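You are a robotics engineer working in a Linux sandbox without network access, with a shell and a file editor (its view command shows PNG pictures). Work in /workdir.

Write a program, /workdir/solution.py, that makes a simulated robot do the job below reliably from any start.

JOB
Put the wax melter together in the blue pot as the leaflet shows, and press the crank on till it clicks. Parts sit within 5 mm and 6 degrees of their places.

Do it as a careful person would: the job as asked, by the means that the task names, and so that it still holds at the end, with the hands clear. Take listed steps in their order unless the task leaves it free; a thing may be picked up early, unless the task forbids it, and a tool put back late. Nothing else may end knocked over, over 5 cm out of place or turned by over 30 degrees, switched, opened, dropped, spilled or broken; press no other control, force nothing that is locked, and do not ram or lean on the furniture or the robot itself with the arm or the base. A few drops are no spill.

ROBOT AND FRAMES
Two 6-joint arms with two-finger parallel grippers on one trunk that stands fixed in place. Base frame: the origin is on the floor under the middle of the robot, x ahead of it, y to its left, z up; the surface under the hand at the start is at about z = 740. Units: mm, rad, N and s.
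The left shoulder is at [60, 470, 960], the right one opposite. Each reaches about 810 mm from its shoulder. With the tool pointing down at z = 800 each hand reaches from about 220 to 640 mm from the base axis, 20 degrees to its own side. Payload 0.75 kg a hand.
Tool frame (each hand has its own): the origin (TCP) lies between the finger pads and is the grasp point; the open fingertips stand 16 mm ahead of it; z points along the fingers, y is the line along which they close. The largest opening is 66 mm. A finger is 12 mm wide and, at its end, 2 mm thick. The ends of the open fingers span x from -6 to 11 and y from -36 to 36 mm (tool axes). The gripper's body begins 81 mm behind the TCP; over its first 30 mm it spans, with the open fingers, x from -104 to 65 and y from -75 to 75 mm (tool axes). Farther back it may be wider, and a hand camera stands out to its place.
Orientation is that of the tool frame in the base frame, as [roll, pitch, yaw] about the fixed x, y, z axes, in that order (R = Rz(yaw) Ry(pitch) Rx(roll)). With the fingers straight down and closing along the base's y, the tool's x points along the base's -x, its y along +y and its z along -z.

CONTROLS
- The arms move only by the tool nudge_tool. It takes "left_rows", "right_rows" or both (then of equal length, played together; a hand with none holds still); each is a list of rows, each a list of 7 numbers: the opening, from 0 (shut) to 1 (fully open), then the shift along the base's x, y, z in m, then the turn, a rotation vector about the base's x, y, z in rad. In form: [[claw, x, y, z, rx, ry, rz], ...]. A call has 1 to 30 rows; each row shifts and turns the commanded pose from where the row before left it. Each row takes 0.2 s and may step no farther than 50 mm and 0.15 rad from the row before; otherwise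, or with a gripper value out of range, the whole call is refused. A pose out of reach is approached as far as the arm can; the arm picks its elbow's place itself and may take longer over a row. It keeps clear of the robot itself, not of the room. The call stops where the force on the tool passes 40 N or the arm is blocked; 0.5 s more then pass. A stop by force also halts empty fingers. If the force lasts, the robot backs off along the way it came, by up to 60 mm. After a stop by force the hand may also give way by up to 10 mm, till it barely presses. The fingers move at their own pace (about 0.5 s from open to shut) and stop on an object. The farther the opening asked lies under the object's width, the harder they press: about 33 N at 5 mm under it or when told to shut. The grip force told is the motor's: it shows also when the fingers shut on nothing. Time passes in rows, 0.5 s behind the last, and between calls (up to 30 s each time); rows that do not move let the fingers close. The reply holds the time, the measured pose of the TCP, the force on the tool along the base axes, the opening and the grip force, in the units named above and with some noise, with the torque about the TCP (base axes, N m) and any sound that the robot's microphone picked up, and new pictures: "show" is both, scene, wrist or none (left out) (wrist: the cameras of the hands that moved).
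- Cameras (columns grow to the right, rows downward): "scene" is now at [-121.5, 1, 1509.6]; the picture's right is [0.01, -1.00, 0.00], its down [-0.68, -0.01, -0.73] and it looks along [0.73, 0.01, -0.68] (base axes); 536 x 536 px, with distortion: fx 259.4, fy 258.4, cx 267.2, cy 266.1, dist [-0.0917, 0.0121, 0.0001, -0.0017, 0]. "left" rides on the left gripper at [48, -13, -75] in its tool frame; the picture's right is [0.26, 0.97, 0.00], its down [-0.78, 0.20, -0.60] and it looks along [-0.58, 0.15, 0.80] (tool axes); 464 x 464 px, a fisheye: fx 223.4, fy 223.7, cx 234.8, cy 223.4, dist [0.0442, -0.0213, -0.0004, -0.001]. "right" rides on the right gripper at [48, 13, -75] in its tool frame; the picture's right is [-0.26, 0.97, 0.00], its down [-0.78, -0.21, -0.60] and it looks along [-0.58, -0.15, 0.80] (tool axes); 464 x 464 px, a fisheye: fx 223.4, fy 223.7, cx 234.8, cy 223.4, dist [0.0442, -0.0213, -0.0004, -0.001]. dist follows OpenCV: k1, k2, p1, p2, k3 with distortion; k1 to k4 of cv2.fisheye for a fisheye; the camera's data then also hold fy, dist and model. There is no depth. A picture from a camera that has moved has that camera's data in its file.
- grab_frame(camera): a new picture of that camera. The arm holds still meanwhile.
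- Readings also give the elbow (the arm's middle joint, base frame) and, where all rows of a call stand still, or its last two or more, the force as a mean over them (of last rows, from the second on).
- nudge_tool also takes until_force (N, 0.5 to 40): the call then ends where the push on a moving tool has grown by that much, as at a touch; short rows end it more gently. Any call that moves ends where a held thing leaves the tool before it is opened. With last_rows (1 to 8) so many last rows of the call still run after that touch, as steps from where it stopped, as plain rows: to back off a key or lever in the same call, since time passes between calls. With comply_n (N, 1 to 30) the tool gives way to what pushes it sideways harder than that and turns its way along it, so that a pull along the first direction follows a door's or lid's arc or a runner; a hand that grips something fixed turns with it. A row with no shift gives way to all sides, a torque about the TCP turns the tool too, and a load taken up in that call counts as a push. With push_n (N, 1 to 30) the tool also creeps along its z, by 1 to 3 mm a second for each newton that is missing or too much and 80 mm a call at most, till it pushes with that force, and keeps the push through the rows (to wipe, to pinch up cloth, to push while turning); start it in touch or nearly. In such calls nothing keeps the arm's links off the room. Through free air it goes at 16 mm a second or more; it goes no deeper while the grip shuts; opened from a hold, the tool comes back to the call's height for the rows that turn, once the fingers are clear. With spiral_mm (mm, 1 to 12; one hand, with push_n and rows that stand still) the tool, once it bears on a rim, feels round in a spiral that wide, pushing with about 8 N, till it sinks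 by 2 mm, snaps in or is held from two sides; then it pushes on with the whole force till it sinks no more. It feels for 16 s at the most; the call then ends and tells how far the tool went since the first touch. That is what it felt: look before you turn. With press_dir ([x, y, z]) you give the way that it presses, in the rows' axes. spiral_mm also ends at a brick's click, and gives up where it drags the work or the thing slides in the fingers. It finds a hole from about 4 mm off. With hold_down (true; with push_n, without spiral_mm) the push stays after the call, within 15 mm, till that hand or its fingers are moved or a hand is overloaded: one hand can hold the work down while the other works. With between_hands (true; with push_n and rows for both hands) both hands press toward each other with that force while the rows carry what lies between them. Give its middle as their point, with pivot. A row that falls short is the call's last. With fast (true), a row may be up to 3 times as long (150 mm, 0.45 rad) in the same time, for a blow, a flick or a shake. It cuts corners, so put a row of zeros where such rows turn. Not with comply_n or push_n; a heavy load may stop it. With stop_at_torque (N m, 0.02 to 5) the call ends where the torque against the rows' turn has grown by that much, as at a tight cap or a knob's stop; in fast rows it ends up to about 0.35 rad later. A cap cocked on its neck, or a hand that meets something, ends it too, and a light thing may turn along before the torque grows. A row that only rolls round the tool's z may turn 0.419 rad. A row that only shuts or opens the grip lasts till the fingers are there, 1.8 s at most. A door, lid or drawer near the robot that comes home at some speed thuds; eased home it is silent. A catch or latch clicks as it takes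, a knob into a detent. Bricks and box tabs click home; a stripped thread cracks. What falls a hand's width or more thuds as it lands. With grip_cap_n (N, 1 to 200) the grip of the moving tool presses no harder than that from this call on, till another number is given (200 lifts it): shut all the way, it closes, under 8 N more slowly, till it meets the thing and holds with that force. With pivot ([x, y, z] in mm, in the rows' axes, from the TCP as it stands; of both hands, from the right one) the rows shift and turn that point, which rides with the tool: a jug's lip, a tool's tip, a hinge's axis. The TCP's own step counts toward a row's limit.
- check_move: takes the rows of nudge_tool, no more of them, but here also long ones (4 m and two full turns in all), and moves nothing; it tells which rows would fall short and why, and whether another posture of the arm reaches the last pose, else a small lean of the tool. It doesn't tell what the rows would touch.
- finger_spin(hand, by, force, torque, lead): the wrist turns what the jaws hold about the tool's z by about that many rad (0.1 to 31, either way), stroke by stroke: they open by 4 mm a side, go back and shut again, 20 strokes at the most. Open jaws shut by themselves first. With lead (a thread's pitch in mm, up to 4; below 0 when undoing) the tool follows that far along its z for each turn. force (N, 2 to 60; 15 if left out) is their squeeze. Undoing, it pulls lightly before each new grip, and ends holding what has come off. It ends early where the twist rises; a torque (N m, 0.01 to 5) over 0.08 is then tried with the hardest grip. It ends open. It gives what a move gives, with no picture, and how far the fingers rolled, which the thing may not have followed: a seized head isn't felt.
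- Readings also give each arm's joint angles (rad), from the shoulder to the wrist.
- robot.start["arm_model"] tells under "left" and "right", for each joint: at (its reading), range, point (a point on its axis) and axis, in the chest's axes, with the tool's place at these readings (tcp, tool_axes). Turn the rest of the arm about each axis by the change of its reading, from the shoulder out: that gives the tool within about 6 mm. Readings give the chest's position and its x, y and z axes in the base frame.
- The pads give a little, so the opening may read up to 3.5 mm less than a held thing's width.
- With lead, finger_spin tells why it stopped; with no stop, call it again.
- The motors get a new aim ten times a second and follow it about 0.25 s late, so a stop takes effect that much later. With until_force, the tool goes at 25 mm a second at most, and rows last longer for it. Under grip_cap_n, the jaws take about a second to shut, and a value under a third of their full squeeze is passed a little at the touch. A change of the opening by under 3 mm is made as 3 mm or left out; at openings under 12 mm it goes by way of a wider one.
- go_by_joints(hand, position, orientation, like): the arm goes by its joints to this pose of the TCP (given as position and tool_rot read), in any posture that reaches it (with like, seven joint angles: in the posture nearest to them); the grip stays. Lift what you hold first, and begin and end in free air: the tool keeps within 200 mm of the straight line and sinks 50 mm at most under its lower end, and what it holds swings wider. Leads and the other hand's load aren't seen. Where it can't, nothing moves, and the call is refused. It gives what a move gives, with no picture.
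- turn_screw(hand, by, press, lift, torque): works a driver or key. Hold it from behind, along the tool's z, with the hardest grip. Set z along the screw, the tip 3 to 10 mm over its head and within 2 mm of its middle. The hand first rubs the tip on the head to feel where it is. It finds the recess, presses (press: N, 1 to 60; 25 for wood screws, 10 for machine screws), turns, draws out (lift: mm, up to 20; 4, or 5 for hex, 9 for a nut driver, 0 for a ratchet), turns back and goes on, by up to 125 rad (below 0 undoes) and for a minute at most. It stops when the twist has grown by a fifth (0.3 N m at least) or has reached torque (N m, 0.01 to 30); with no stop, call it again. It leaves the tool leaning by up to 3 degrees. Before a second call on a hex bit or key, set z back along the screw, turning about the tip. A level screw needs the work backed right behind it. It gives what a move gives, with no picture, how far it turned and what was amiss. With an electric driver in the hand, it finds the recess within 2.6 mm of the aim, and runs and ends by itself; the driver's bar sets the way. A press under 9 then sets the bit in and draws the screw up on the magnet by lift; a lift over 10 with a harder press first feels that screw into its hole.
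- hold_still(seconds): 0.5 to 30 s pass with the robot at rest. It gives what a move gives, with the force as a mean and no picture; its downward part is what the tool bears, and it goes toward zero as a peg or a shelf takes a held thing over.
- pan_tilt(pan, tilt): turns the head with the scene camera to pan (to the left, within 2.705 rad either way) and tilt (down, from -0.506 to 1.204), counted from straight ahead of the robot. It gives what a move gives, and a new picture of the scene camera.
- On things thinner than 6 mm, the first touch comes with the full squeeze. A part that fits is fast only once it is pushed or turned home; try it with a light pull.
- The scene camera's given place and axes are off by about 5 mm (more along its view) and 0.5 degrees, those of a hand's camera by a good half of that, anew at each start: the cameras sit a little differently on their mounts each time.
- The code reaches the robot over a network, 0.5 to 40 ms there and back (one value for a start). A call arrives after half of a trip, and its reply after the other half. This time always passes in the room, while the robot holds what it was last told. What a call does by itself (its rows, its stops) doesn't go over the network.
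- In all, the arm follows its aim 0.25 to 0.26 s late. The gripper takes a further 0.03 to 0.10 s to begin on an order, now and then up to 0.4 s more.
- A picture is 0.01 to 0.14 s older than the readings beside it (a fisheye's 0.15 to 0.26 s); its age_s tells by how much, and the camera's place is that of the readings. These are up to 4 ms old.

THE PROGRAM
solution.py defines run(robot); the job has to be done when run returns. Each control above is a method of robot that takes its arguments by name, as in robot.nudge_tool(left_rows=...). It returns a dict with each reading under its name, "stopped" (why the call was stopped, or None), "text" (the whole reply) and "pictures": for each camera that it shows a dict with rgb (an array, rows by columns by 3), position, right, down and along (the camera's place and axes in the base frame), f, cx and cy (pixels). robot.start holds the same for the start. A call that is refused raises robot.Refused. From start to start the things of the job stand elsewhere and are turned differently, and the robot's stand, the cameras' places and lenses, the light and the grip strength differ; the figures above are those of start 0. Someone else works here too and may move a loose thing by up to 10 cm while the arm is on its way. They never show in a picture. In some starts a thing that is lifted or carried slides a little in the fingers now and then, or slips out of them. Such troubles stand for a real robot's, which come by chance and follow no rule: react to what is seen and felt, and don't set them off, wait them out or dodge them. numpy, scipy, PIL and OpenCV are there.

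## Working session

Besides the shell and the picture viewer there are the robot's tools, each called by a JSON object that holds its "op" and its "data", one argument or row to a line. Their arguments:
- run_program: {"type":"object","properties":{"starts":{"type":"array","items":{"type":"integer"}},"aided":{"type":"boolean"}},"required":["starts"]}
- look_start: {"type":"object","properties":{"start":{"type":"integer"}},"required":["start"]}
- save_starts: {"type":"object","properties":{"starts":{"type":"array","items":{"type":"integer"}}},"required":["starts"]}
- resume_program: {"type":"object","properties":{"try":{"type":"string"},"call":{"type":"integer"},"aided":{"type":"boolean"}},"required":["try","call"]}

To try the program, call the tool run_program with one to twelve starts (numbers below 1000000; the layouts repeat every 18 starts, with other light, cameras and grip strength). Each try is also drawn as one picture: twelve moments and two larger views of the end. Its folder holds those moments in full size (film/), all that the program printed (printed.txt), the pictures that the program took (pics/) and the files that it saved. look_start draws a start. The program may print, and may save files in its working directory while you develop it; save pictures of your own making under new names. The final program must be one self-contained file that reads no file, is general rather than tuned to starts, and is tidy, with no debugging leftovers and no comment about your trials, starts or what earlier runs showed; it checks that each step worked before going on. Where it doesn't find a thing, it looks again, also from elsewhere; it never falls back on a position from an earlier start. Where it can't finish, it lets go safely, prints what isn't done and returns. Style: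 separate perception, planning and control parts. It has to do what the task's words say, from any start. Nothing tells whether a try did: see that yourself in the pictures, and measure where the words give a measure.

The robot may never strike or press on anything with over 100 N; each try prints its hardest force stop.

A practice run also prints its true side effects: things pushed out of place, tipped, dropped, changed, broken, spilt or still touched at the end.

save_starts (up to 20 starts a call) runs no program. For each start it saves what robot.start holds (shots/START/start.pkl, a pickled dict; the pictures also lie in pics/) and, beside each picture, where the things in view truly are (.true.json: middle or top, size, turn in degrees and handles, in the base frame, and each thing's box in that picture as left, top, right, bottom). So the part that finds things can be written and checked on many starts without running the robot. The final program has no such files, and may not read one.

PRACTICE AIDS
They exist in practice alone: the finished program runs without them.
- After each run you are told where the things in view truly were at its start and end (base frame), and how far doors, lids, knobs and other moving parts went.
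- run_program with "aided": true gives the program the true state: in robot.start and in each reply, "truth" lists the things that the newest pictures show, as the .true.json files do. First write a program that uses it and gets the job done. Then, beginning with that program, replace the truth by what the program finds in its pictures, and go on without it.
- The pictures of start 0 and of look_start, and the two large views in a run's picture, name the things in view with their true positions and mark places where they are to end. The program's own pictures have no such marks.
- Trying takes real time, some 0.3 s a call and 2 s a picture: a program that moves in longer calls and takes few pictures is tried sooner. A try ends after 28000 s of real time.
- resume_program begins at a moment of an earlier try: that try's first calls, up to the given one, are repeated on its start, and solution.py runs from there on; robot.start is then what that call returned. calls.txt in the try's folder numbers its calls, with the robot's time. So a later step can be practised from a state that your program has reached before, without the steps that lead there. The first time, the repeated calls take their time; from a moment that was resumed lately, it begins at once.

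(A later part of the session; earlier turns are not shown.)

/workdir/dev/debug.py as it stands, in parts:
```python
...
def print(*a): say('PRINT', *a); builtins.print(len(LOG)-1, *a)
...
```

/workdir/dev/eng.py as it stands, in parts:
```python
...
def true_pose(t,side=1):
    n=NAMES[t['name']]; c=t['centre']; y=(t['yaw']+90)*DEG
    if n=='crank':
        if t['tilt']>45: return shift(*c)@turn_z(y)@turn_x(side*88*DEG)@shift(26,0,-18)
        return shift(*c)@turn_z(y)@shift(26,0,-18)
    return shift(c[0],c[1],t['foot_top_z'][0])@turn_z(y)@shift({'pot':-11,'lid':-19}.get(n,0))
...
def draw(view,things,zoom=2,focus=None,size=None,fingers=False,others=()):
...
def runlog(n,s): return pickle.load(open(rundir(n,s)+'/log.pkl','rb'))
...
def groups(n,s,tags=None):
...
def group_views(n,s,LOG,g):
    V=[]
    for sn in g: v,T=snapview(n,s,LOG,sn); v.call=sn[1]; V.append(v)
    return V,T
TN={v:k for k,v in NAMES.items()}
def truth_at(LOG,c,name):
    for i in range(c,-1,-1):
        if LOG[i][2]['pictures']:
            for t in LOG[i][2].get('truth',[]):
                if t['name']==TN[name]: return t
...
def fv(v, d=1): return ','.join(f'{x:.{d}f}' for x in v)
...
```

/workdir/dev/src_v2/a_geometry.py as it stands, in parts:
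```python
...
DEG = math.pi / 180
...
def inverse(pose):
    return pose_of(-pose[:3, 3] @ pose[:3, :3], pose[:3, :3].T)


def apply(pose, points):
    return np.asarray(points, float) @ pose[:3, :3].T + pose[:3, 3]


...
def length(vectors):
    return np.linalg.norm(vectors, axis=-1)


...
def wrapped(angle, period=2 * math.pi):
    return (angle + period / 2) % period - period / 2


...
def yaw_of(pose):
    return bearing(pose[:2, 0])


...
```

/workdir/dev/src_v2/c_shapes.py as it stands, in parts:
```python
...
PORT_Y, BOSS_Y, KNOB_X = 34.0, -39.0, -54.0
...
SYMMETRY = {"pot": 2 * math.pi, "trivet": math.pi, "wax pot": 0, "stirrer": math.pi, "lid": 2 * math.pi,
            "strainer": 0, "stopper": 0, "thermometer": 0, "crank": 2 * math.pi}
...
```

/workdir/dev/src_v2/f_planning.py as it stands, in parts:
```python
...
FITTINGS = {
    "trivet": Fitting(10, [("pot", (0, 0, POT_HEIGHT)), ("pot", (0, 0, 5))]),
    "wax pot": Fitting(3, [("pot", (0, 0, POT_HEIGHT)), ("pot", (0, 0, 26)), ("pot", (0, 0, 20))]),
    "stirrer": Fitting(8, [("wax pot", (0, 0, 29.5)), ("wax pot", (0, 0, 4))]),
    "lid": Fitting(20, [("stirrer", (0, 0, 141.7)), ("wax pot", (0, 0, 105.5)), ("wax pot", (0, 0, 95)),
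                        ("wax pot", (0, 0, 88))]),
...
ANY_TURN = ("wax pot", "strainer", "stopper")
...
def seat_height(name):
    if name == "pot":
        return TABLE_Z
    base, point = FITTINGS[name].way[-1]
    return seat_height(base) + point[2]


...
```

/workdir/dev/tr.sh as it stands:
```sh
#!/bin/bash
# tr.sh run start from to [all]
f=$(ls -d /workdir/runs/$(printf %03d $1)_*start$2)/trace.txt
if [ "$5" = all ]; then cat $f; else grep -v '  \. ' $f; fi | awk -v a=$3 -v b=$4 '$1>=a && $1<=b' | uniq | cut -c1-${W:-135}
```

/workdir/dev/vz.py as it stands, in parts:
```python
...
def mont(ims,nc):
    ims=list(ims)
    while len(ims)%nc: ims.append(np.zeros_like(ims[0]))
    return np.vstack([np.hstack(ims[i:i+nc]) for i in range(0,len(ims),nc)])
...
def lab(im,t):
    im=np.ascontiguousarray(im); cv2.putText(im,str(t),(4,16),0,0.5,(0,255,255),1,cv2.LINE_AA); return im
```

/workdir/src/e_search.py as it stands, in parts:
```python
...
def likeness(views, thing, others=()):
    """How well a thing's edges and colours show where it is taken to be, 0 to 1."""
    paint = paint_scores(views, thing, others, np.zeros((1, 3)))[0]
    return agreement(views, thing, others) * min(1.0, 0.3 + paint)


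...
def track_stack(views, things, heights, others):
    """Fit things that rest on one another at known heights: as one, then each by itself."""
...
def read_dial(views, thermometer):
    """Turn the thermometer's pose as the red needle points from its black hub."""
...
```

```bash
cd /workdir/dev && cat > rel.py <<'E'
# true poses relative to the pot over time: rel.py run start [all]
from eng import *
def relative(LOG,c):
    T={}
    for i in range(c+1):
        if LOG[i][2]['pictures']:
            now={t['name']:t for t in LOG[i][2].get('truth',[])}
            if 'water pot' in now:
                for n in FITTINGS:
                    if TN[n] in now: T[n]=(i,inverse(true_pose(now['water pot']))@true_pose(now[TN[n]]),now[TN[n]]['tilt'])
    return T
def fmt(T,age=False):
    return ' | '.join(f"{n[:4]}{'@%d'%i if age else ''} {fv(p[:3,3]-(0,dict(strainer=PORT_Y,stopper=PORT_Y,thermometer=BOSS_Y).get(n,0),seat_height(n)-740),0)}"+('' if n in ANY_TURN else f" y{wrapped(yaw_of(p),SYMMETRY[n] or 6.2832)/DEG:.0f}")+(f' t{tl}' if tl>1 else '') for n in FITTINGS if n in T for i,p,tl in [T[n]] if length(p[:2,3])<60)
if __name__=='__main__':
    LOG,SNAP=runlog(int(sys.argv[1]),sys.argv[2]); last=''
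    for c,l in enumerate(LOG):
        if l[2]['pictures']:
            s=fmt({n:x for n,x in relative(LOG,c).items() if x[0]==c})
            if s!=last and c>int(sys.argv[3]): print(c,s)
            last=s
E
python3 rel.py 8 1 170 | awk 'NR%2==0' | cut -c1-170; echo; python3 rel.py 8 3 180 | awk 'NR%2==0'| cut -c1-170; cd ..; dev/tr.sh 8 3 56 62 all;  dev/tr.sh 8 10 58 64 all
```

```text
195 triv 1,-0,0 y0 | wax  -1,1,0 | stir -2,2,0 y4 | lid -6,1,74 y-7
217 wax  -1,1,0 | stir -1,1,0 y4 | lid -2,2,70 y-8 t3
256 wax  -1,2,0 | stir -1,2,0 y5 | lid -1,3,0 y-4
285 wax  -1,2,0 | stir -1,2,0 y5 | lid -1,3,0 y-4
321 wax  -1,2,0 | stir -1,2,0 y5 | lid -1,3,0 y-2
352 wax  -1,2,0 | stir -0,1,0 y5 | lid -0,2,0 y-2 | stra 2,3,-0
379 wax  -1,2,0 | stir -1,2,0 y5 | lid -0,2,0 y-2 | stra 2,3,-0 | stop 2,3,1
411 triv 1,-0,0 y0 | wax  -1,2,0 | stir -1,2,0 y5 | lid -0,2,0 y-2 | stra 2,2,-0 | stop 3,3,1 | ther -1,1,0 y4
427 wax  -1,2,0 | stir -1,2,0 y5 | lid -0,2,0 y-2 | stra 2,2,-0 | stop 3,3,1 | ther -1,1,0 y4 | cran -5,-0,26 y7
462 wax  -1,2,0 | stir -1,2,0 y-11 | lid -0,2,0 y-2 | stra 1,3,-0 | stop 2,3,1 | ther -1,1,0 y4 | cran -2,2,0 y-8
492 triv 1,-0,0 y0 | wax  -1,2,0 | stir -1,3,0 y-10 | lid -1,3,0 y-2 | stra -0,3,-0 | stop 1,4,1 | ther -3,2,0 y5 | cran -2,3,0 y-7
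506 triv 1,-0,0 y0 | wax  -1,2,0 | stir -1,3,0 y-10 | lid -1,3,0 y-2 | stra -0,3,-0 | stop 1,4,1 | ther -3,2,0 y5 | cran -2,3,0 y-7

206 triv -0,1,0 y0 | wax  -2,-1,0 | stir -2,-0,0 y-1 | lid -4,-1,74 y1
237 wax  -2,-1,0 | stir -1,0,0 y-1 | lid -1,-1,0 y-1
267 wax  -2,-1,0 | stir -1,0,0 y-1 | lid -1,-1,0 y-1 | stra -0,-1,-0
325 wax  -2,-1,0 | stir -2,-0,0 y-1 | lid -1,-1,0 y-1 | stra -0,-1,-0 | stop -1,-1,2
368 wax  -2,-1,0 | stir -2,-0,0 y-1 | lid -1,-1,0 y-1 | stra -1,-1,-0 | stop -1,-1,2 | ther -1,-0,0 y-2
423 wax  -2,-1,0 | stir -2,-0,0 y-1 | lid -1,0,0 y-1 | stra -2,-0,-0 | stop -2,-0,2 | ther -2,0,0 y-2 | cran -3,1,0 y-5
56    . r slide<settle at 422.7,-47.7,829.6 e 0.9,-0.1,1.5 eq -1,-3,1,-1,-2,-1 bias -0,-6,9,-0,-11,1 F -0,1,2 w 23.0
57 grip -> 2.0 32.6
58    . r slide<drag at 280.5,-48.7,819.4 e 14.1,-12.7,-10.3 eq -35,15,11,-8,-5,5 bias -0,-6,9,-0,-11,1 F 8,7,-11 w 2.0
59    . r slide<settle at 276.6,-47.1,819.8 e 10.2,-11.1,-8.9 eq -28,14,9,-4,2,2 bias 18,-13,5,1,-11,1 F 5,-0,-13 w 2.0
60    . r slide<settle at 267.3,-42.3,819.8 e 0.9,-6.3,-8.9 eq -6,14,9,-4,1,8 bias 20,-20,2,2,-11,1 F 2,0,-14 w 2.0
61    . r creep<settle at 266.1,-39.3,821.7 e -0.4,-3.0,-7.2 eq -0,14,1,-4,3,8 bias 20,-28,2,3,-12,-2 F 6,9,-13 w 2.0
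62    . r let_go<drag at 265.4,-39.2,821.3 e -0.7,0.1,-0.5 eq 0,0,1,3,-1,-1 bias 20,-28,2,3,-12,-2 F 4,5,-11 w 2.0
58    . l slide<settle at 445.3,33.2,829.6 e 0.2,0.1,1.2 eq 0,-7,9,-3,-7,1 bias -3,3,-2,-1,-3,-4 F 4,-4,8 w 23.5
59 grip -> 2.8 32.8
60    . l slide<drag at 289.9,40.8,821.6 e 16.7,11.8,-8.2 eq -37,18,-2,-11,5,11 bias -3,3,-2,-1,-3,-4 F 9,-8,-9 w 2.2
61    . l slide<settle at 285.9,39.2,821.8 e 12.7,10.1,-7.1 eq -29,13,2,-10,4,11 bias 17,-4,-2,3,-4,-9 F 6,-3,-8 w 2.0
62    . l slide<settle at 277.0,34.6,821.6 e 3.8,5.6,-7.3 eq -10,14,2,-6,5,12 bias 21,-11,-2,4,-6,-15 F 5,0,-11 w 2.2
63    . l creep<settle at 270.6,30.0,821.8 e -2.9,0.7,-7.3 eq 7,15,0,-6,-1,1 bias 21,-19,-2,6,-5,-15 F 6,-7,-12 w 2.2
64    . l let_go<drag at 270.2,29.9,822.0 e -0.4,-0.0,0.1 eq -0,-0,-0,3,1,-4 bias 21,-19,-2,6,-5,-15 F 4,-3,-9 w 2.2
```

```bash
cd /workdir/dev && cat > t5.py <<'E'
# re-run track_stack on logged views
from eng import *
ORDER=['pot']+list(FITTINGS)
for a in sys.argv[1:]:
    n,s=a.split(':'); n=int(n); LOG,gs=groups(n,s,['stack'])
    for g in gs:
        V,T=group_views(n,s,LOG,g); D={t.name:t for t in T}; pot=D['pot']
        S=[D[k] for k in ORDER if not D[k].holder and length((D[k].position-pot.position)[:2])<50]
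        if max(likeness(V,t,T) for t in S)<.3: continue
        track_stack(V,S,[seat_height(t.name) for t in S],T)
        if S[-1].name in('thermometer','crank') and D['thermometer'] in S: read_dial(V,D['thermometer'])
        ref=D['lid'] if D['lid'] in S else D['wax pot'] if D['wax pot'] in S else pot
        top={'pot':85,'wax pot':95,'stirrer':142,'lid':11,'thermometer':70}
        err=lambda t,p=None: apply(t.pose,p or (0,0,top.get(t.name,10)))-apply(true_pose(truth_at(LOG,V[-1].call,t.name)),p or (0,0,top.get(t.name,10)))
        ye=lambda t: wrapped(yaw_of(t.pose)/DEG-truth_at(LOG,V[-1].call,t.name)['yaw']-90,180)
        print(s,V[-1].call,V[0].hand[0]+str(len(V)),'off',fv(err(ref),0),'post',fv((err(pot,(88,0,125))-err(ref))[:2],0),'|',' | '.join(f"{t.name[:4]} {likeness(V,t,T)*100:.0f}"+(f" {fv((err(t)-err(ref)),0)}" if t is not ref else '')+('' if t.name in ANY_TURN else f" y{ye(t):.1f}") for t in S if t is S[-1] or t.name in('pot','lid','stirrer')))
E
python3 t5.py 8:1 8:3 8:10
```

```text
1 52 r2 off 2,3,2 post 0,-1 | pot 68 y-0.5
1 69 r2 off 2,2,1 post 1,1 | pot 73 y0.5
1 74 l2 off -0,3,1 post -0,-0 | pot 71 y-0.1
1 108 l2 off -0,3,1 post -0,0 | pot 74 y-0.0 | triv 69 1,-0,-0 y-0.2
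1 113 l2 off -1,3,1 post -0,-0 | pot 78 y-0.1 | triv 77 1,-0,-0 y-0.3
1 148 l2 off 0,2,1 post -1,0 | pot 57 -0,1,-1 y-0.1 | wax  75
1 163 r1 off 0,0,2 post 3,0 | pot 52 3,1,-1 y-0.5 | wax  65
1 177 r2 off 0,1,2 post 2,1 | pot 57 1,0,-1 y0.0 | stir 73 -0,-0,-2 y1.2
1 181 r2 off -0,1,1 post 2,0 | pot 54 2,0,-2 y0.1 | stir 72 1,-0,-1 y0.7
1 258 r2 off -0,0,2 post 4,4 | pot 40 3,3,-1 y0.7 | stir 53 0,-1,0 y7.2 | lid 75 y1.0
1 263 l2 off -1,3,1 post 2,0 | pot 53 1,-0,-1 y0.4 | stir 66 1,-0,0 y2.8 | lid 81 y0.3
1 285 r2 off 0,1,2 post 1,1 | pot 51 0,0,-0 y0.8 | stir 53 -3,-0,-0 y-2.8 | lid 74 y1.0
1 289 r2 off -0,1,2 post 2,1 | pot 58 1,0,-1 y0.2 | stir 45 -3,-0,-0 y1.7 | lid 76 y0.8
1 293 r2 off -0,1,2 post 2,1 | pot 59 2,0,-1 y0.1 | stir 45 -3,-0,-1 y-4.4 | lid 74 y0.8
1 323 r2 off 0,-0,2 post 1,2 | pot 58 1,1,-1 y0.1 | stir 64 -0,0,-0 y-9.4 | lid 73 y0.7
1 340 l1 off 0,2,1 post -1,0 | pot 59 -1,-0,-0 y0.1 | stir 55 -0,-0,-0 y-6.9 | lid 80 y1.2
1 354 l2 off 0,3,1 post -1,-1 | pot 58 -1,-1,-0 y0.1 | stir 72 -1,-0,-0 y1.9 | lid 85 y-0.1 | stra 76 -1,-0,-0
1 369 l1 off 0,3,1 post -1,-1 | pot 56 -1,-1,-1 y0.2 | stir 33 -3,2,-0 y7.1 | lid 78 y-0.2 | stra 68 -1,-0,-0
1 381 l2 off 0,3,1 post -1,-1 | pot 57 -1,-1,-0 y0.2 | stir 55 -1,-1,-0 y-5.1 | lid 85 y-0.2 | stop 76 -0,-1,-1
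1 396 r1 off 0,0,2 post 2,1 | pot 54 2,1,-1 y0.2 | stir 0 -3,-0,-0 y-0.2 | lid 61 y2.8 | stop 55 0,0,-1
1 413 r2 off 0,0,2 post 2,2 | pot 53 1,1,-2 y0.7 | stir 55 -3,-1,-1 y-3.7 | lid 69 y0.3 | ther 68 1,-0,-1 y0.9
1 427 r1 off -0,1,2 post 1,1 | pot 56 0,0,-1 y0.8 | stir 0 -2,0,-1 y-5.8 | lid 70 y0.6 | ther 65 1,-1,-1 y0.9
1 443 r2 off -0,0,2 post 2,2 | pot 54 1,1,-2 y0.8 | stir 0 -2,1,-1 y-5.4 | lid 70 y0.6 | cran 74 0,-0,0 y0.6
1 448 l2 off -1,3,1 post 1,-5 | pot 51 3,-2,-1 y-2.6 | stir 0 -1,-1,-0 y-5.8 | lid 75 y-0.3 | cran 69 -0,-0,0 y-0.4
1 470 r2 off 0,1,2 post 0,1 | pot 50 -1,-0,0 y1.3 | stir 0 -3,0,-0 y11.3 | lid 79 y0.4 | cran 81 1,-0,0 y1.3
1 476 l2 off -1,3,1 post -0,-1 | pot 57 -0,-0,-1 y0.0 | stir 0 -3,-1,-1 y9.6 | lid 75 y-0.3 | cran 74 1,-0,-0 y0.0
1 486 l1 off -0,3,1 post 0,-1 | pot 55 0,-0,-1 y-0.1 | stir 19 -3,-0,-28 y-6.5 | lid 50 y-7.4 | ther 66 -1,1,-0 y-0.2
1 494 l2 off 6,-3,-1 post -3,0 | pot 35 -1,3,0 y-2.2 | stir 0 -5,3,0 y3.2 | lid 0 y-9.0 | ther 0 -2,5,0 y11.8
1 512 l2 off -1,2,0 post 0,1 | pot 54 0,1,0 y-0.3 | stir 31 -4,-1,-0 y1.3 | lid 71 y-0.1 | ther 65 1,0,-0 y0.5
3 52 r2 off 4,-6,0 post 0,1 | pot 74 y-0.6
3 70 r2 off 4,-3,-0 post 1,1 | pot 79 y-0.9
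3 75 l2 off 3,-5,1 post 0,1 | pot 73 y-0.5
3 113 l2 off 3,-5,1 post 0,1 | pot 74 y-0.5 | triv 74 1,-0,-0 y-0.3
3 117 l2 off 3,-5,1 post 0,0 | pot 76 y-0.3 | triv 76 1,-0,0 y-0.1
3 155 l2 off 3,-6,1 post 0,1 | pot 58 -0,1,-0 y-0.3 | wax  73
3 170 r1 off 4,-4,-0 post -0,3 | pot 52 0,3,-2 y-0.1 | wax  77
3 186 r2 off 4,-4,0 post 0,2 | pot 58 -0,1,-0 y-0.7 | stir 80 -0,1,0 y-1.4
3 190 r2 off 4,-4,-0 post 0,3 | pot 56 -0,2,-2 y-0.8 | stir 74 -0,1,0 y-1.2
3 239 r2 off 4,-3,0 post 1,3 | pot 55 0,2,-2 y-0.9 | stir 76 1,1,0 y-3.6 | lid 86 y-1.2
3 254 l1 off 3,-5,1 post 0,1 | pot 46 -0,-0,0 y-0.9 | stir 48 1,0,0 y2.0 | lid 84 y-0.7
3 269 l2 off 3,-5,1 post 1,2 | pot 49 1,2,-1 y-0.5 | stir 69 1,0,1 y-1.8 | lid 86 y-0.6 | stra 76 1,-0,-0
3 309 l1 off 3,-5,1 post 0,1 | pot 55 0,1,0 y-0.1 | stir 62 1,0,0 y-1.8 | lid 85 y-0.5 | stra 76 1,-0,-0
3 327 l2 off 3,-5,1 post 0,1 | pot 55 -0,-0,-1 y-0.6 | stir 70 -0,0,0 y-1.8 | lid 83 y-0.5 | stop 79 -0,-0,-2
3 342 r1 off 4,-3,0 post -2,-6 | pot 44 1,1,-0 y5.3 | stir 43 0,1,-0 y9.6 | lid 81 y-1.1 | stop 56 -1,0,-1
3 370 r2 off 4,-3,0 post -0,2 | pot 61 -1,-1,0 y-1.4 | stir 70 -0,1,1 y8.9 | lid 85 y-0.7 | ther 41 1,-3,-1 y-0.8
3 407 r1 off 4,-3,0 post 0,2 | pot 54 -0,1,-1 y-0.8 | stir 8 1,-0,-0 y-0.2 | lid 77 y-1.8 | ther 35 1,-3,-0 y16.7
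3 425 r2 off 4,-3,-0 post 0,3 | pot 55 -0,2,-2 y-1.0 | stir 11 1,-1,-0 y-4.0 | lid 83 y-1.3 | cran 39 -7,5,1 y-1.6
10 54 l2 off 4,-0,1 post -0,0 | pot 69 y0.1
10 71 r2 off 4,-0,-0 post -1,1 | pot 74 y-0.7
10 77 l2 off 4,-2,0 post 0,-0 | pot 78 y0.3
10 113 l2 off 4,-2,0 post 0,-0 | pot 76 y0.3 | triv 72 -1,0,1 y0.3
10 117 l2 off 4,-2,0 post 0,-0 | pot 77 y0.3 | triv 78 -1,0,-0 y0.4
10 158 l2 off 4,-2,0 post 0,-1 | pot 64 -0,-1,-0 y0.4 | wax  76
10 173 r1 off 3,0,0 post -1,-0 | pot 61 -0,-0,-1 y-0.2 | wax  74
10 187 r2 off 4,0,0 post -1,0 | pot 61 -0,-0,-1 y-0.4 | stir 63 -0,-0,0 y-3.4
10 191 r2 off 4,0,0 post -1,-0 | pot 58 0,-1,-1 y-0.9 | stir 53 3,1,-1 y2.1
10 278 r2 off 4,0,0 post -1,-0 | pot 56 -0,-1,-1 y-0.6 | stir 73 0,-0,0 y0.1
10 323 r2 off 4,-0,0 post -1,-0 | pot 54 0,-1,-1 y-0.7 | stir 62 0,-0,0 y0.5 | lid 85 y-0.2
10 338 l1 off 4,-2,-0 post 0,-1 | pot 55 0,-1,-0 y-0.1 | stir 33 -1,-1,-0 y4.4 | lid 83 y0.8
10 351 l2 off 4,-1,-0 post -0,-1 | pot 56 -1,-0,0 y0.6 | stir 65 -1,-0,1 y9.6 | lid 84 y0.6 | stra 82 -0,-0,-0
10 366 l1 off 4,-1,-0 post -0,-1 | pot 57 -0,-1,-0 y-0.0 | stir 40 -1,-1,0 y13.5 | lid 84 y0.5 | stra 73 -0,-0,0
10 381 l2 off 4,-1,-0 post -0,-1 | pot 62 -1,-0,0 y0.6 | stir 69 -1,-0,1 y10.6 | lid 86 y0.6 | stop 78 -1,0,-1
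10 397 r1 off 4,-0,0 post -2,-2 | pot 51 -0,-3,-2 y-1.3 | stir 0 -2,-1,-1 y10.2 | lid 74 y-0.5 | stop 56 1,-2,-1
10 413 r2 off 3,1,0 post -0,-2 | pot 52 1,-3,-0 y-1.2 | stir 76 1,-1,0 y18.6 | lid 80 y-0.4 | ther 60 1,-1,-0 y-0.6
10 418 l2 off 3,-2,-0 post 1,-2 | pot 55 1,-2,-0 y-0.4 | stir 74 1,-1,0 y16.4 | lid 82 y0.8 | ther 66 1,-1,-1 y0.1
10 439 r2 off 4,-1,-0 post -1,1 | pot 52 -0,1,0 y-0.5 | stir 57 -4,0,-1 y18.8 | lid 80 y-0.9 | ther 67 -1,1,0 y-0.0
10 445 l2 off 5,-3,-0 post -1,-1 | pot 55 -0,-2,-1 y-0.7 | stir 44 -4,1,-0 y22.3 | lid 81 y-0.3 | ther 63 -1,0,-1 y1.6
10 454 l1 off 4,-2,-0 post 0,-2 | pot 52 0,-3,-1 y-0.5 | stir 42 -3,-1,-1 y12.5 | lid 58 y0.3 | stop 27 1,-2,-1
10 463 l2 off 3,-3,-1 post -0,-0 | pot 54 0,-0,0 y0.0 | stir 47 -4,1,-0 y16.8 | lid 70 y-0.1 | stop 68 -0,-0,-0
10 467 l2 off -0,-2,0 post 3,-1 | pot 56 2,1,-0 y1.1 | stir 0 -2,1,-0 y13.6 | lid 58 y0.5 | stop 18 2,1,-0
10 480 l2 off 2,-2,-0 post 2,-0 | pot 52 1,1,-0 y0.8 | stir 36 -3,1,-0 y6.0 | lid 72 y-0.2 | stop 59 -0,-0,-0
```

```bash
cd /workdir/dev && cat > t6.py <<'E'
from eng import *
ORDER=['pot']+list(FITTINGS); ims=[]
for a in sys.argv[1:]:
    n,s,c=a.split(':'); n=int(n); LOG,gs=groups(n,s,['stack'])
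    g=next(g for g in gs if g[-1][1]==int(c))
    V,T=group_views(n,s,LOG,g); D={t.name:t for t in T}; pot=D['pot']
    S=[D[k] for k in ORDER if not D[k].holder and length((D[k].position-pot.position)[:2])<50]
    track_stack(V,S,[seat_height(t.name) for t in S],T)
    for v in V: ims.append(lab(draw(v,T,size=int(os.environ.get('S',700)),focus=D[os.environ.get('F','pot')]),f'{s}:{v.call}'))
cv2.imwrite('/workdir/m1.png',mont(ims,int(os.environ.get('C',2))))
E
python3 t6.py 8:3:190 8:10:191
```

```text
(no output)
```

View /workdir/m1.png

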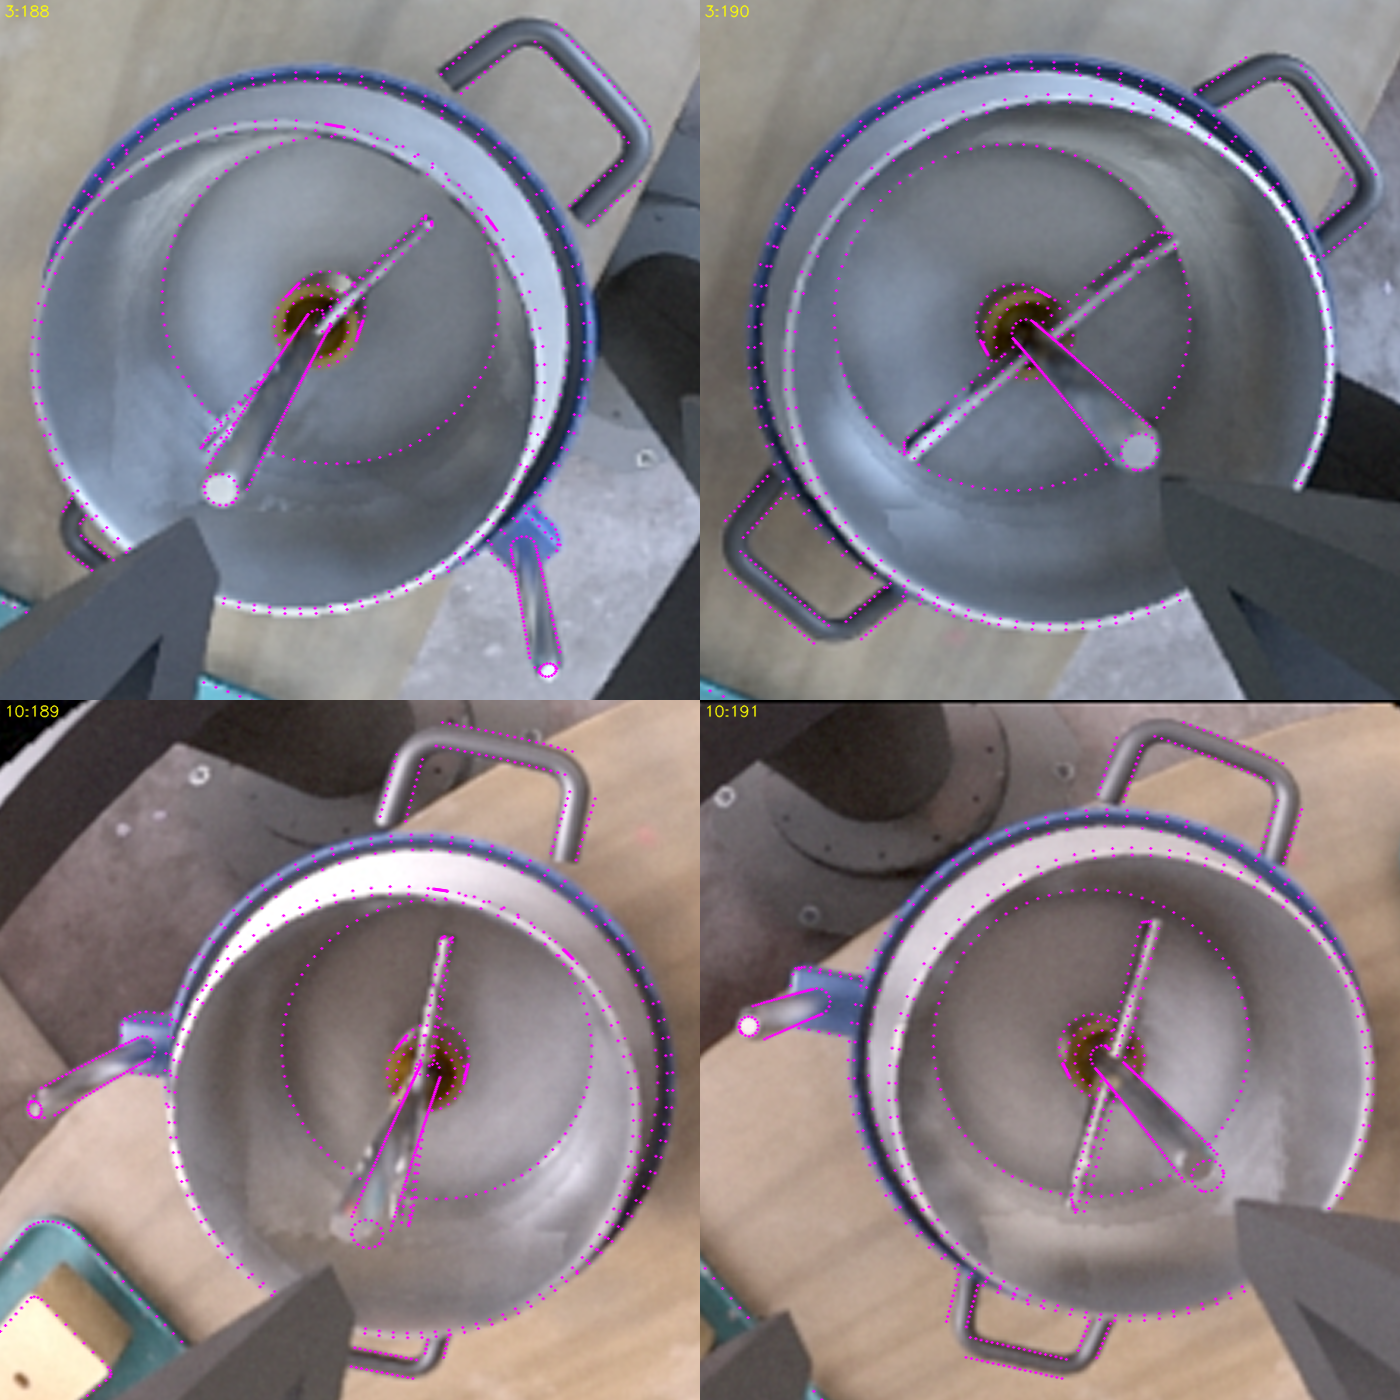

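```bash
cd /workdir && dev/tr.sh 8 1 153 182 all | cut -c1-140; dev/tr.sh 8 1 396 413 all | cut -c1-140
```

```text
153   see stirrer 0.74 (291.8,-264.6,749.7 y178.2 t0.2) T[289.0,-265.0,749 y-2 t0]
155    . r slide<pick at 293.7,-259.4,937.2 e 0.0,0.9,1.8 eq 1,-5,-1,3,-0,-5 bias 1,2,-5,2,1,0 F -5,-3,-1 w 28.0
156    . r slide<pick at 293.1,-260.1,895.9 e -0.6,0.3,1.2 eq 1,-4,0,1,2,-0 bias 1,3,-5,2,1,0 F 1,-0,1 w 28.0
157    . r slide<settle at 293.9,-259.8,881.5 e 0.3,0.6,0.8 eq 0,-2,-0,1,-1,-0 bias 1,3,-5,2,1,0 F 1,1,3 w 28.0
158 grip -> 7.0 31.2
159    . r slide<put_in at 293.8,-259.5,916.9 e -0.0,0.2,-0.6 eq 0,3,-1,1,1,-1 bias 1,3,-4,2,1,0 F 0,-0,-5 w 7.0
160    . r slide<travel at 294.0,-259.7,1005.4 e 0.2,-0.2,-0.2 eq -1,1,-0,-1,0,2 bias 1,2,-4,2,1,0 F -0,0,-4 w 7.0
161    . r swing<travel at 302.4,-6.4,1004.7 e -0.7,0.6,-0.9 eq 1,4,-4,1,3,1 bias 1,2,-3,2,-0,0 F -5,-11,-4 w 7.0
162    . r slide<travel at 300.7,-7.1,939.9 e -2.4,-0.1,-0.4 eq 3,-6,12,3,-8,0 bias 1,2,-9,2,2,0 F 0,2,2 w 7.0
163 held stirrer 0.67 shift -1.4,-0.2,0.8 turn -0.1,0.4,2.0 (296.7,-9.4,807.3 y139.6 t0.5) T[297.0,-10.0,807 y-39 t0]
163   see pot 0.57 (301.4,-12.1,737.8 y-37.1 t1.2) T[299.3,-14.2,740 y-38 t0]
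163   see wax pot 0.60 (299.0,-13.0,759.4 y-52.7 t0.8) T[299.0,-13.0,760 y-55 t0]
164    . r slide<settle at 301.4,-9.4,925.0 e -0.0,0.9,-0.4 eq 1,2,-2,-1,-2,6 bias 1,1,-9,2,3,-1 F 5,10,-1 w 7.0
165    . r creep<settle at 301.2,-9.8,925.0 e -0.0,0.2,-0.5 eq -1,2,-2,2,1,2 bias 1,1,-9,2,2,-2 F 3,4,-2 w 7.0
166    . r creep<enter at 300.9,-9.3,920.9 e -0.8,0.1,0.4 eq 1,-2,2,1,-1,1 bias 1,1,-9,2,2,-2 F -4,-6,-0 w 7.0
167    . r creep<enter at 300.9,-9.1,914.8 e -0.7,-0.3,0.4 eq 0,-1,1,2,3,-2 bias 1,1,-9,2,2,-2 F -4,-6,0 w 7.0
167 enter True off -1.2,-0.5,-6.6
168    . r slide<sink at 301.0,-9.0,905.4 e -0.3,0.7,1.5 eq 1,-1,-3,0,2,-0 bias 1,1,-9,2,2,-2 F 1,1,2 w 7.0
169    . r slide<sink at 301.6,-8.3,897.3 e -0.1,1.9,4.3 eq 2,-3,-9,-0,6,0 bias 1,1,-9,2,2,-2 F 1,2,8 w 7.0
169 lowered stirrer True off 0.4,2.7,1.3,0.3,-0.2,0.1
170    . r let_go<put_in at 301.8,-8.1,897.3 e 0.2,0.2,0.0 eq -1,-1,2,1,-3,-1 bias 1,1,-9,2,2,-2 F 3,4,2 w 7.0
172    . r slide<let_go at 302.2,-7.2,939.3 e 0.1,0.7,2.1 eq -0,-2,-4,1,1,1 bias 1,1,-8,2,2,-2 F 1,-0,-4 w 21.0
173    . r swing<travel at 327.8,-34.8,949.7 e 1.7,-0.6,0.7 eq -5,-1,-1,5,-0,1 bias 2,2,-8,2,2,-2 F 6,10,1 w 21.0
176    . r swing<travel at 275.0,20.9,950.1 e -3.4,1.0,1.2 eq 5,-9,12,6,-11,-6 bias 1,5,-14,1,7,-1 F -5,-11,-2 w 65.8
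177   see pot 0.55 (301.5,-12.1,737.6 y-37.5 t0.8) T[299.3,-14.2,740 y-38 t0]
177   see wax pot 0.61 (298.7,-13.0,760.2 y-53.2 t0.1) T[299.0,-13.0,760 y-55 t0]
177   see stirrer 0.71 (298.5,-12.7,763.9 y146.8 t0.7) T[299.0,-12.0,764 y-34 t0]
177 CHECK stirrer 2.7
177 PLAN lid right cost 1.0 lean 0 q 1.05,0.64,1.17,0.06,1.37,0.69 goal (298.8,-13.1,848.2 y-36.0 t0.0)
178    . r swing<travel at 288.7,22.9,949.1 e 0.2,1.2,1.5 eq 1,3,-11,-0,4,0 bias 1,4,-9,1,6,-1 F 0,0,1 w 65.8
180    . r swing<travel at 317.3,-45.0,947.3 e -0.5,-0.9,-0.3 eq -1,-0,1,2,4,2 bias 1,4,-9,1,5,-1 F 6,10,1 w 65.8
181   see pot 0.51 (301.5,-12.0,740.4 y-38.7 t0.7) T[299.3,-14.2,740 y-38 t0]
181   see wax pot 0.61 (298.3,-12.6,761.7 y-53.7 t0.5) T[299.0,-13.0,760 y-55 t0]
181   see stirrer 0.73 (298.8,-12.3,764.9 y146.9 t0.4) T[299.0,-12.0,764 y-34 t0]
182    . r swing<travel at 385.0,-256.4,939.6 e 1.7,-0.9,-1.1 eq -5,7,-6,1,4,-7 bias 2,3,-8,1,4,0 F 5,4,0 w 65.8
396 held thermometer 0.57 shift -0.6,-0.1,0.8 turn -0.7,1.9,-0.0 (272.7,-39.8,889.7 y-40.0 t2.2) T[274.0,-38.0,889 y-46 t4]
396   dial (272.7,-39.8,889.7 y-47.4 t2.2) T[274.0,-38.0,889 y-46 t4]
396   see pot 0.45 (299.0,-13.8,742.7 y-34.1 t0.7) T[299.3,-14.2,740 y-38 t0]
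396   see wax pot 0.68 (300.1,-12.7,762.8 y-59.4 t0.6) T[300.0,-12.0,760 y-56 t0]
396   see lid 0.66 (300.8,-12.5,850.0 y-38.7 t0.9) T[300.4,-12.8,848 y-40 t0]
396   see stopper 0.62 (324.4,14.0,865.6 y-100.2 t0.6) T[324.0,14.0,864 y-100 t0]
397    . r slide<settle at 279.5,-40.4,954.5 e 0.6,-1.3,-1.2 eq -2,-5,12,-0,-11,4 bias -0,5,-9,-2,3,2 F 5,10,0 w 28.6
398    . r creep<settle at 278.9,-39.5,955.0 e -0.0,0.2,-0.7 eq 1,3,-2,-2,1,6 bias -0,5,-9,-2,3,0 F 3,5,-1 w 28.6
399    . r creep<enter at 279.5,-38.0,952.7 e 0.4,1.1,2.1 eq 0,-5,2,0,-8,-2 bias -0,5,-9,-2,3,0 F -1,-1,2 w 28.6
400    . r creep<enter at 278.9,-39.2,945.7 e -0.4,-0.6,1.1 eq 0,-2,-1,-0,5,-1 bias -0,5,-9,-2,3,0 F -3,-6,2 w 28.6
400 enter True off -0.5,-0.8,-5.9
401    . r slide<sink at 278.6,-40.0,931.7 e -0.4,-0.6,0.1 eq 0,-4,6,-0,-4,-1 bias -0,5,-9,-2,3,0 F 0,0,2 w 28.6
402    . r slide<sink at 278.9,-39.7,917.7 e -0.1,-0.1,0.3 eq 1,1,-2,-2,4,3 bias -0,5,-9,-2,3,0 F -0,-1,2 w 28.6
403    . r slide<sink at 278.9,-39.7,904.4 e -0.2,0.2,1.2 eq 1,-4,3,-0,-4,2 bias -0,5,-9,-2,3,0 F 1,1,2 w 28.6
404    . r slide<sink at 278.9,-39.3,890.0 e -0.4,0.7,0.9 eq 1,-1,-2,1,0,-1 bias -0,5,-9,-2,3,0 F 0,1,3 w 28.6
404 lowered thermometer True off -0.3,0.8,-2.1,0.1,0.0,0.1
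405    . r let_go<put_in at 278.9,-39.4,889.7 e -0.0,-0.1,-0.3 eq -0,0,1,0,-1,-0 bias -0,5,-9,-2,3,0 F 2,3,1 w 28.6
407    . r slide<let_go at 279.1,-39.8,930.2 e -0.1,-0.2,0.5 eq -1,-2,1,2,-1,-2 bias -0,5,-10,-2,3,0 F 0,1,-4 w 42.6
408    . r slide<travel at 279.0,-40.2,943.0 e -0.1,-0.4,-0.2 eq 0,-1,3,-0,-2,2 bias -0,5,-10,-2,4,0 F -1,0,-4 w 42.6
409    . r swing<travel at 305.8,-64.1,950.7 e 0.1,0.0,-0.5 eq 1,-1,3,-2,-4,7 bias -0,6,-11,-1,5,-2 F 4,8,0 w 42.6
412    . r swing<travel at 251.1,-15.5,951.5 e -1.5,0.0,0.3 eq 1,-5,8,4,-7,-3 bias -0,7,-14,-2,7,-1 F -4,-9,-1 w 65.5
413   see pot 0.50 (298.4,-14.2,742.1 y-36.7 t0.2) T[299.3,-14.2,740 y-38 t0]
413   see wax pot 0.64 (299.1,-11.7,762.5 y-60.2 t0.6) T[300.0,-12.0,760 y-56 t0]
413   see lid 0.69 (300.8,-12.3,849.6 y-39.7 t0.4) T[300.4,-12.8,848 y-40 t0]
413   see thermometer 0.64 (275.7,-43.1,814.3 y-35.8 t0.6) T[275.0,-43.0,813 y-34 t0]
413   dial (275.7,-43.1,814.3 y-37.0 t0.6) T[275.0,-43.0,813 y-34 t0]
413 CHECK thermometer 1.2
413 PLAN crank right cost 1.8 lean 0 q 1.05,0.62,1.12,0.06,1.45,1.24 goal (301.1,-12.3,897.6 y-38.2 t0.0)
```

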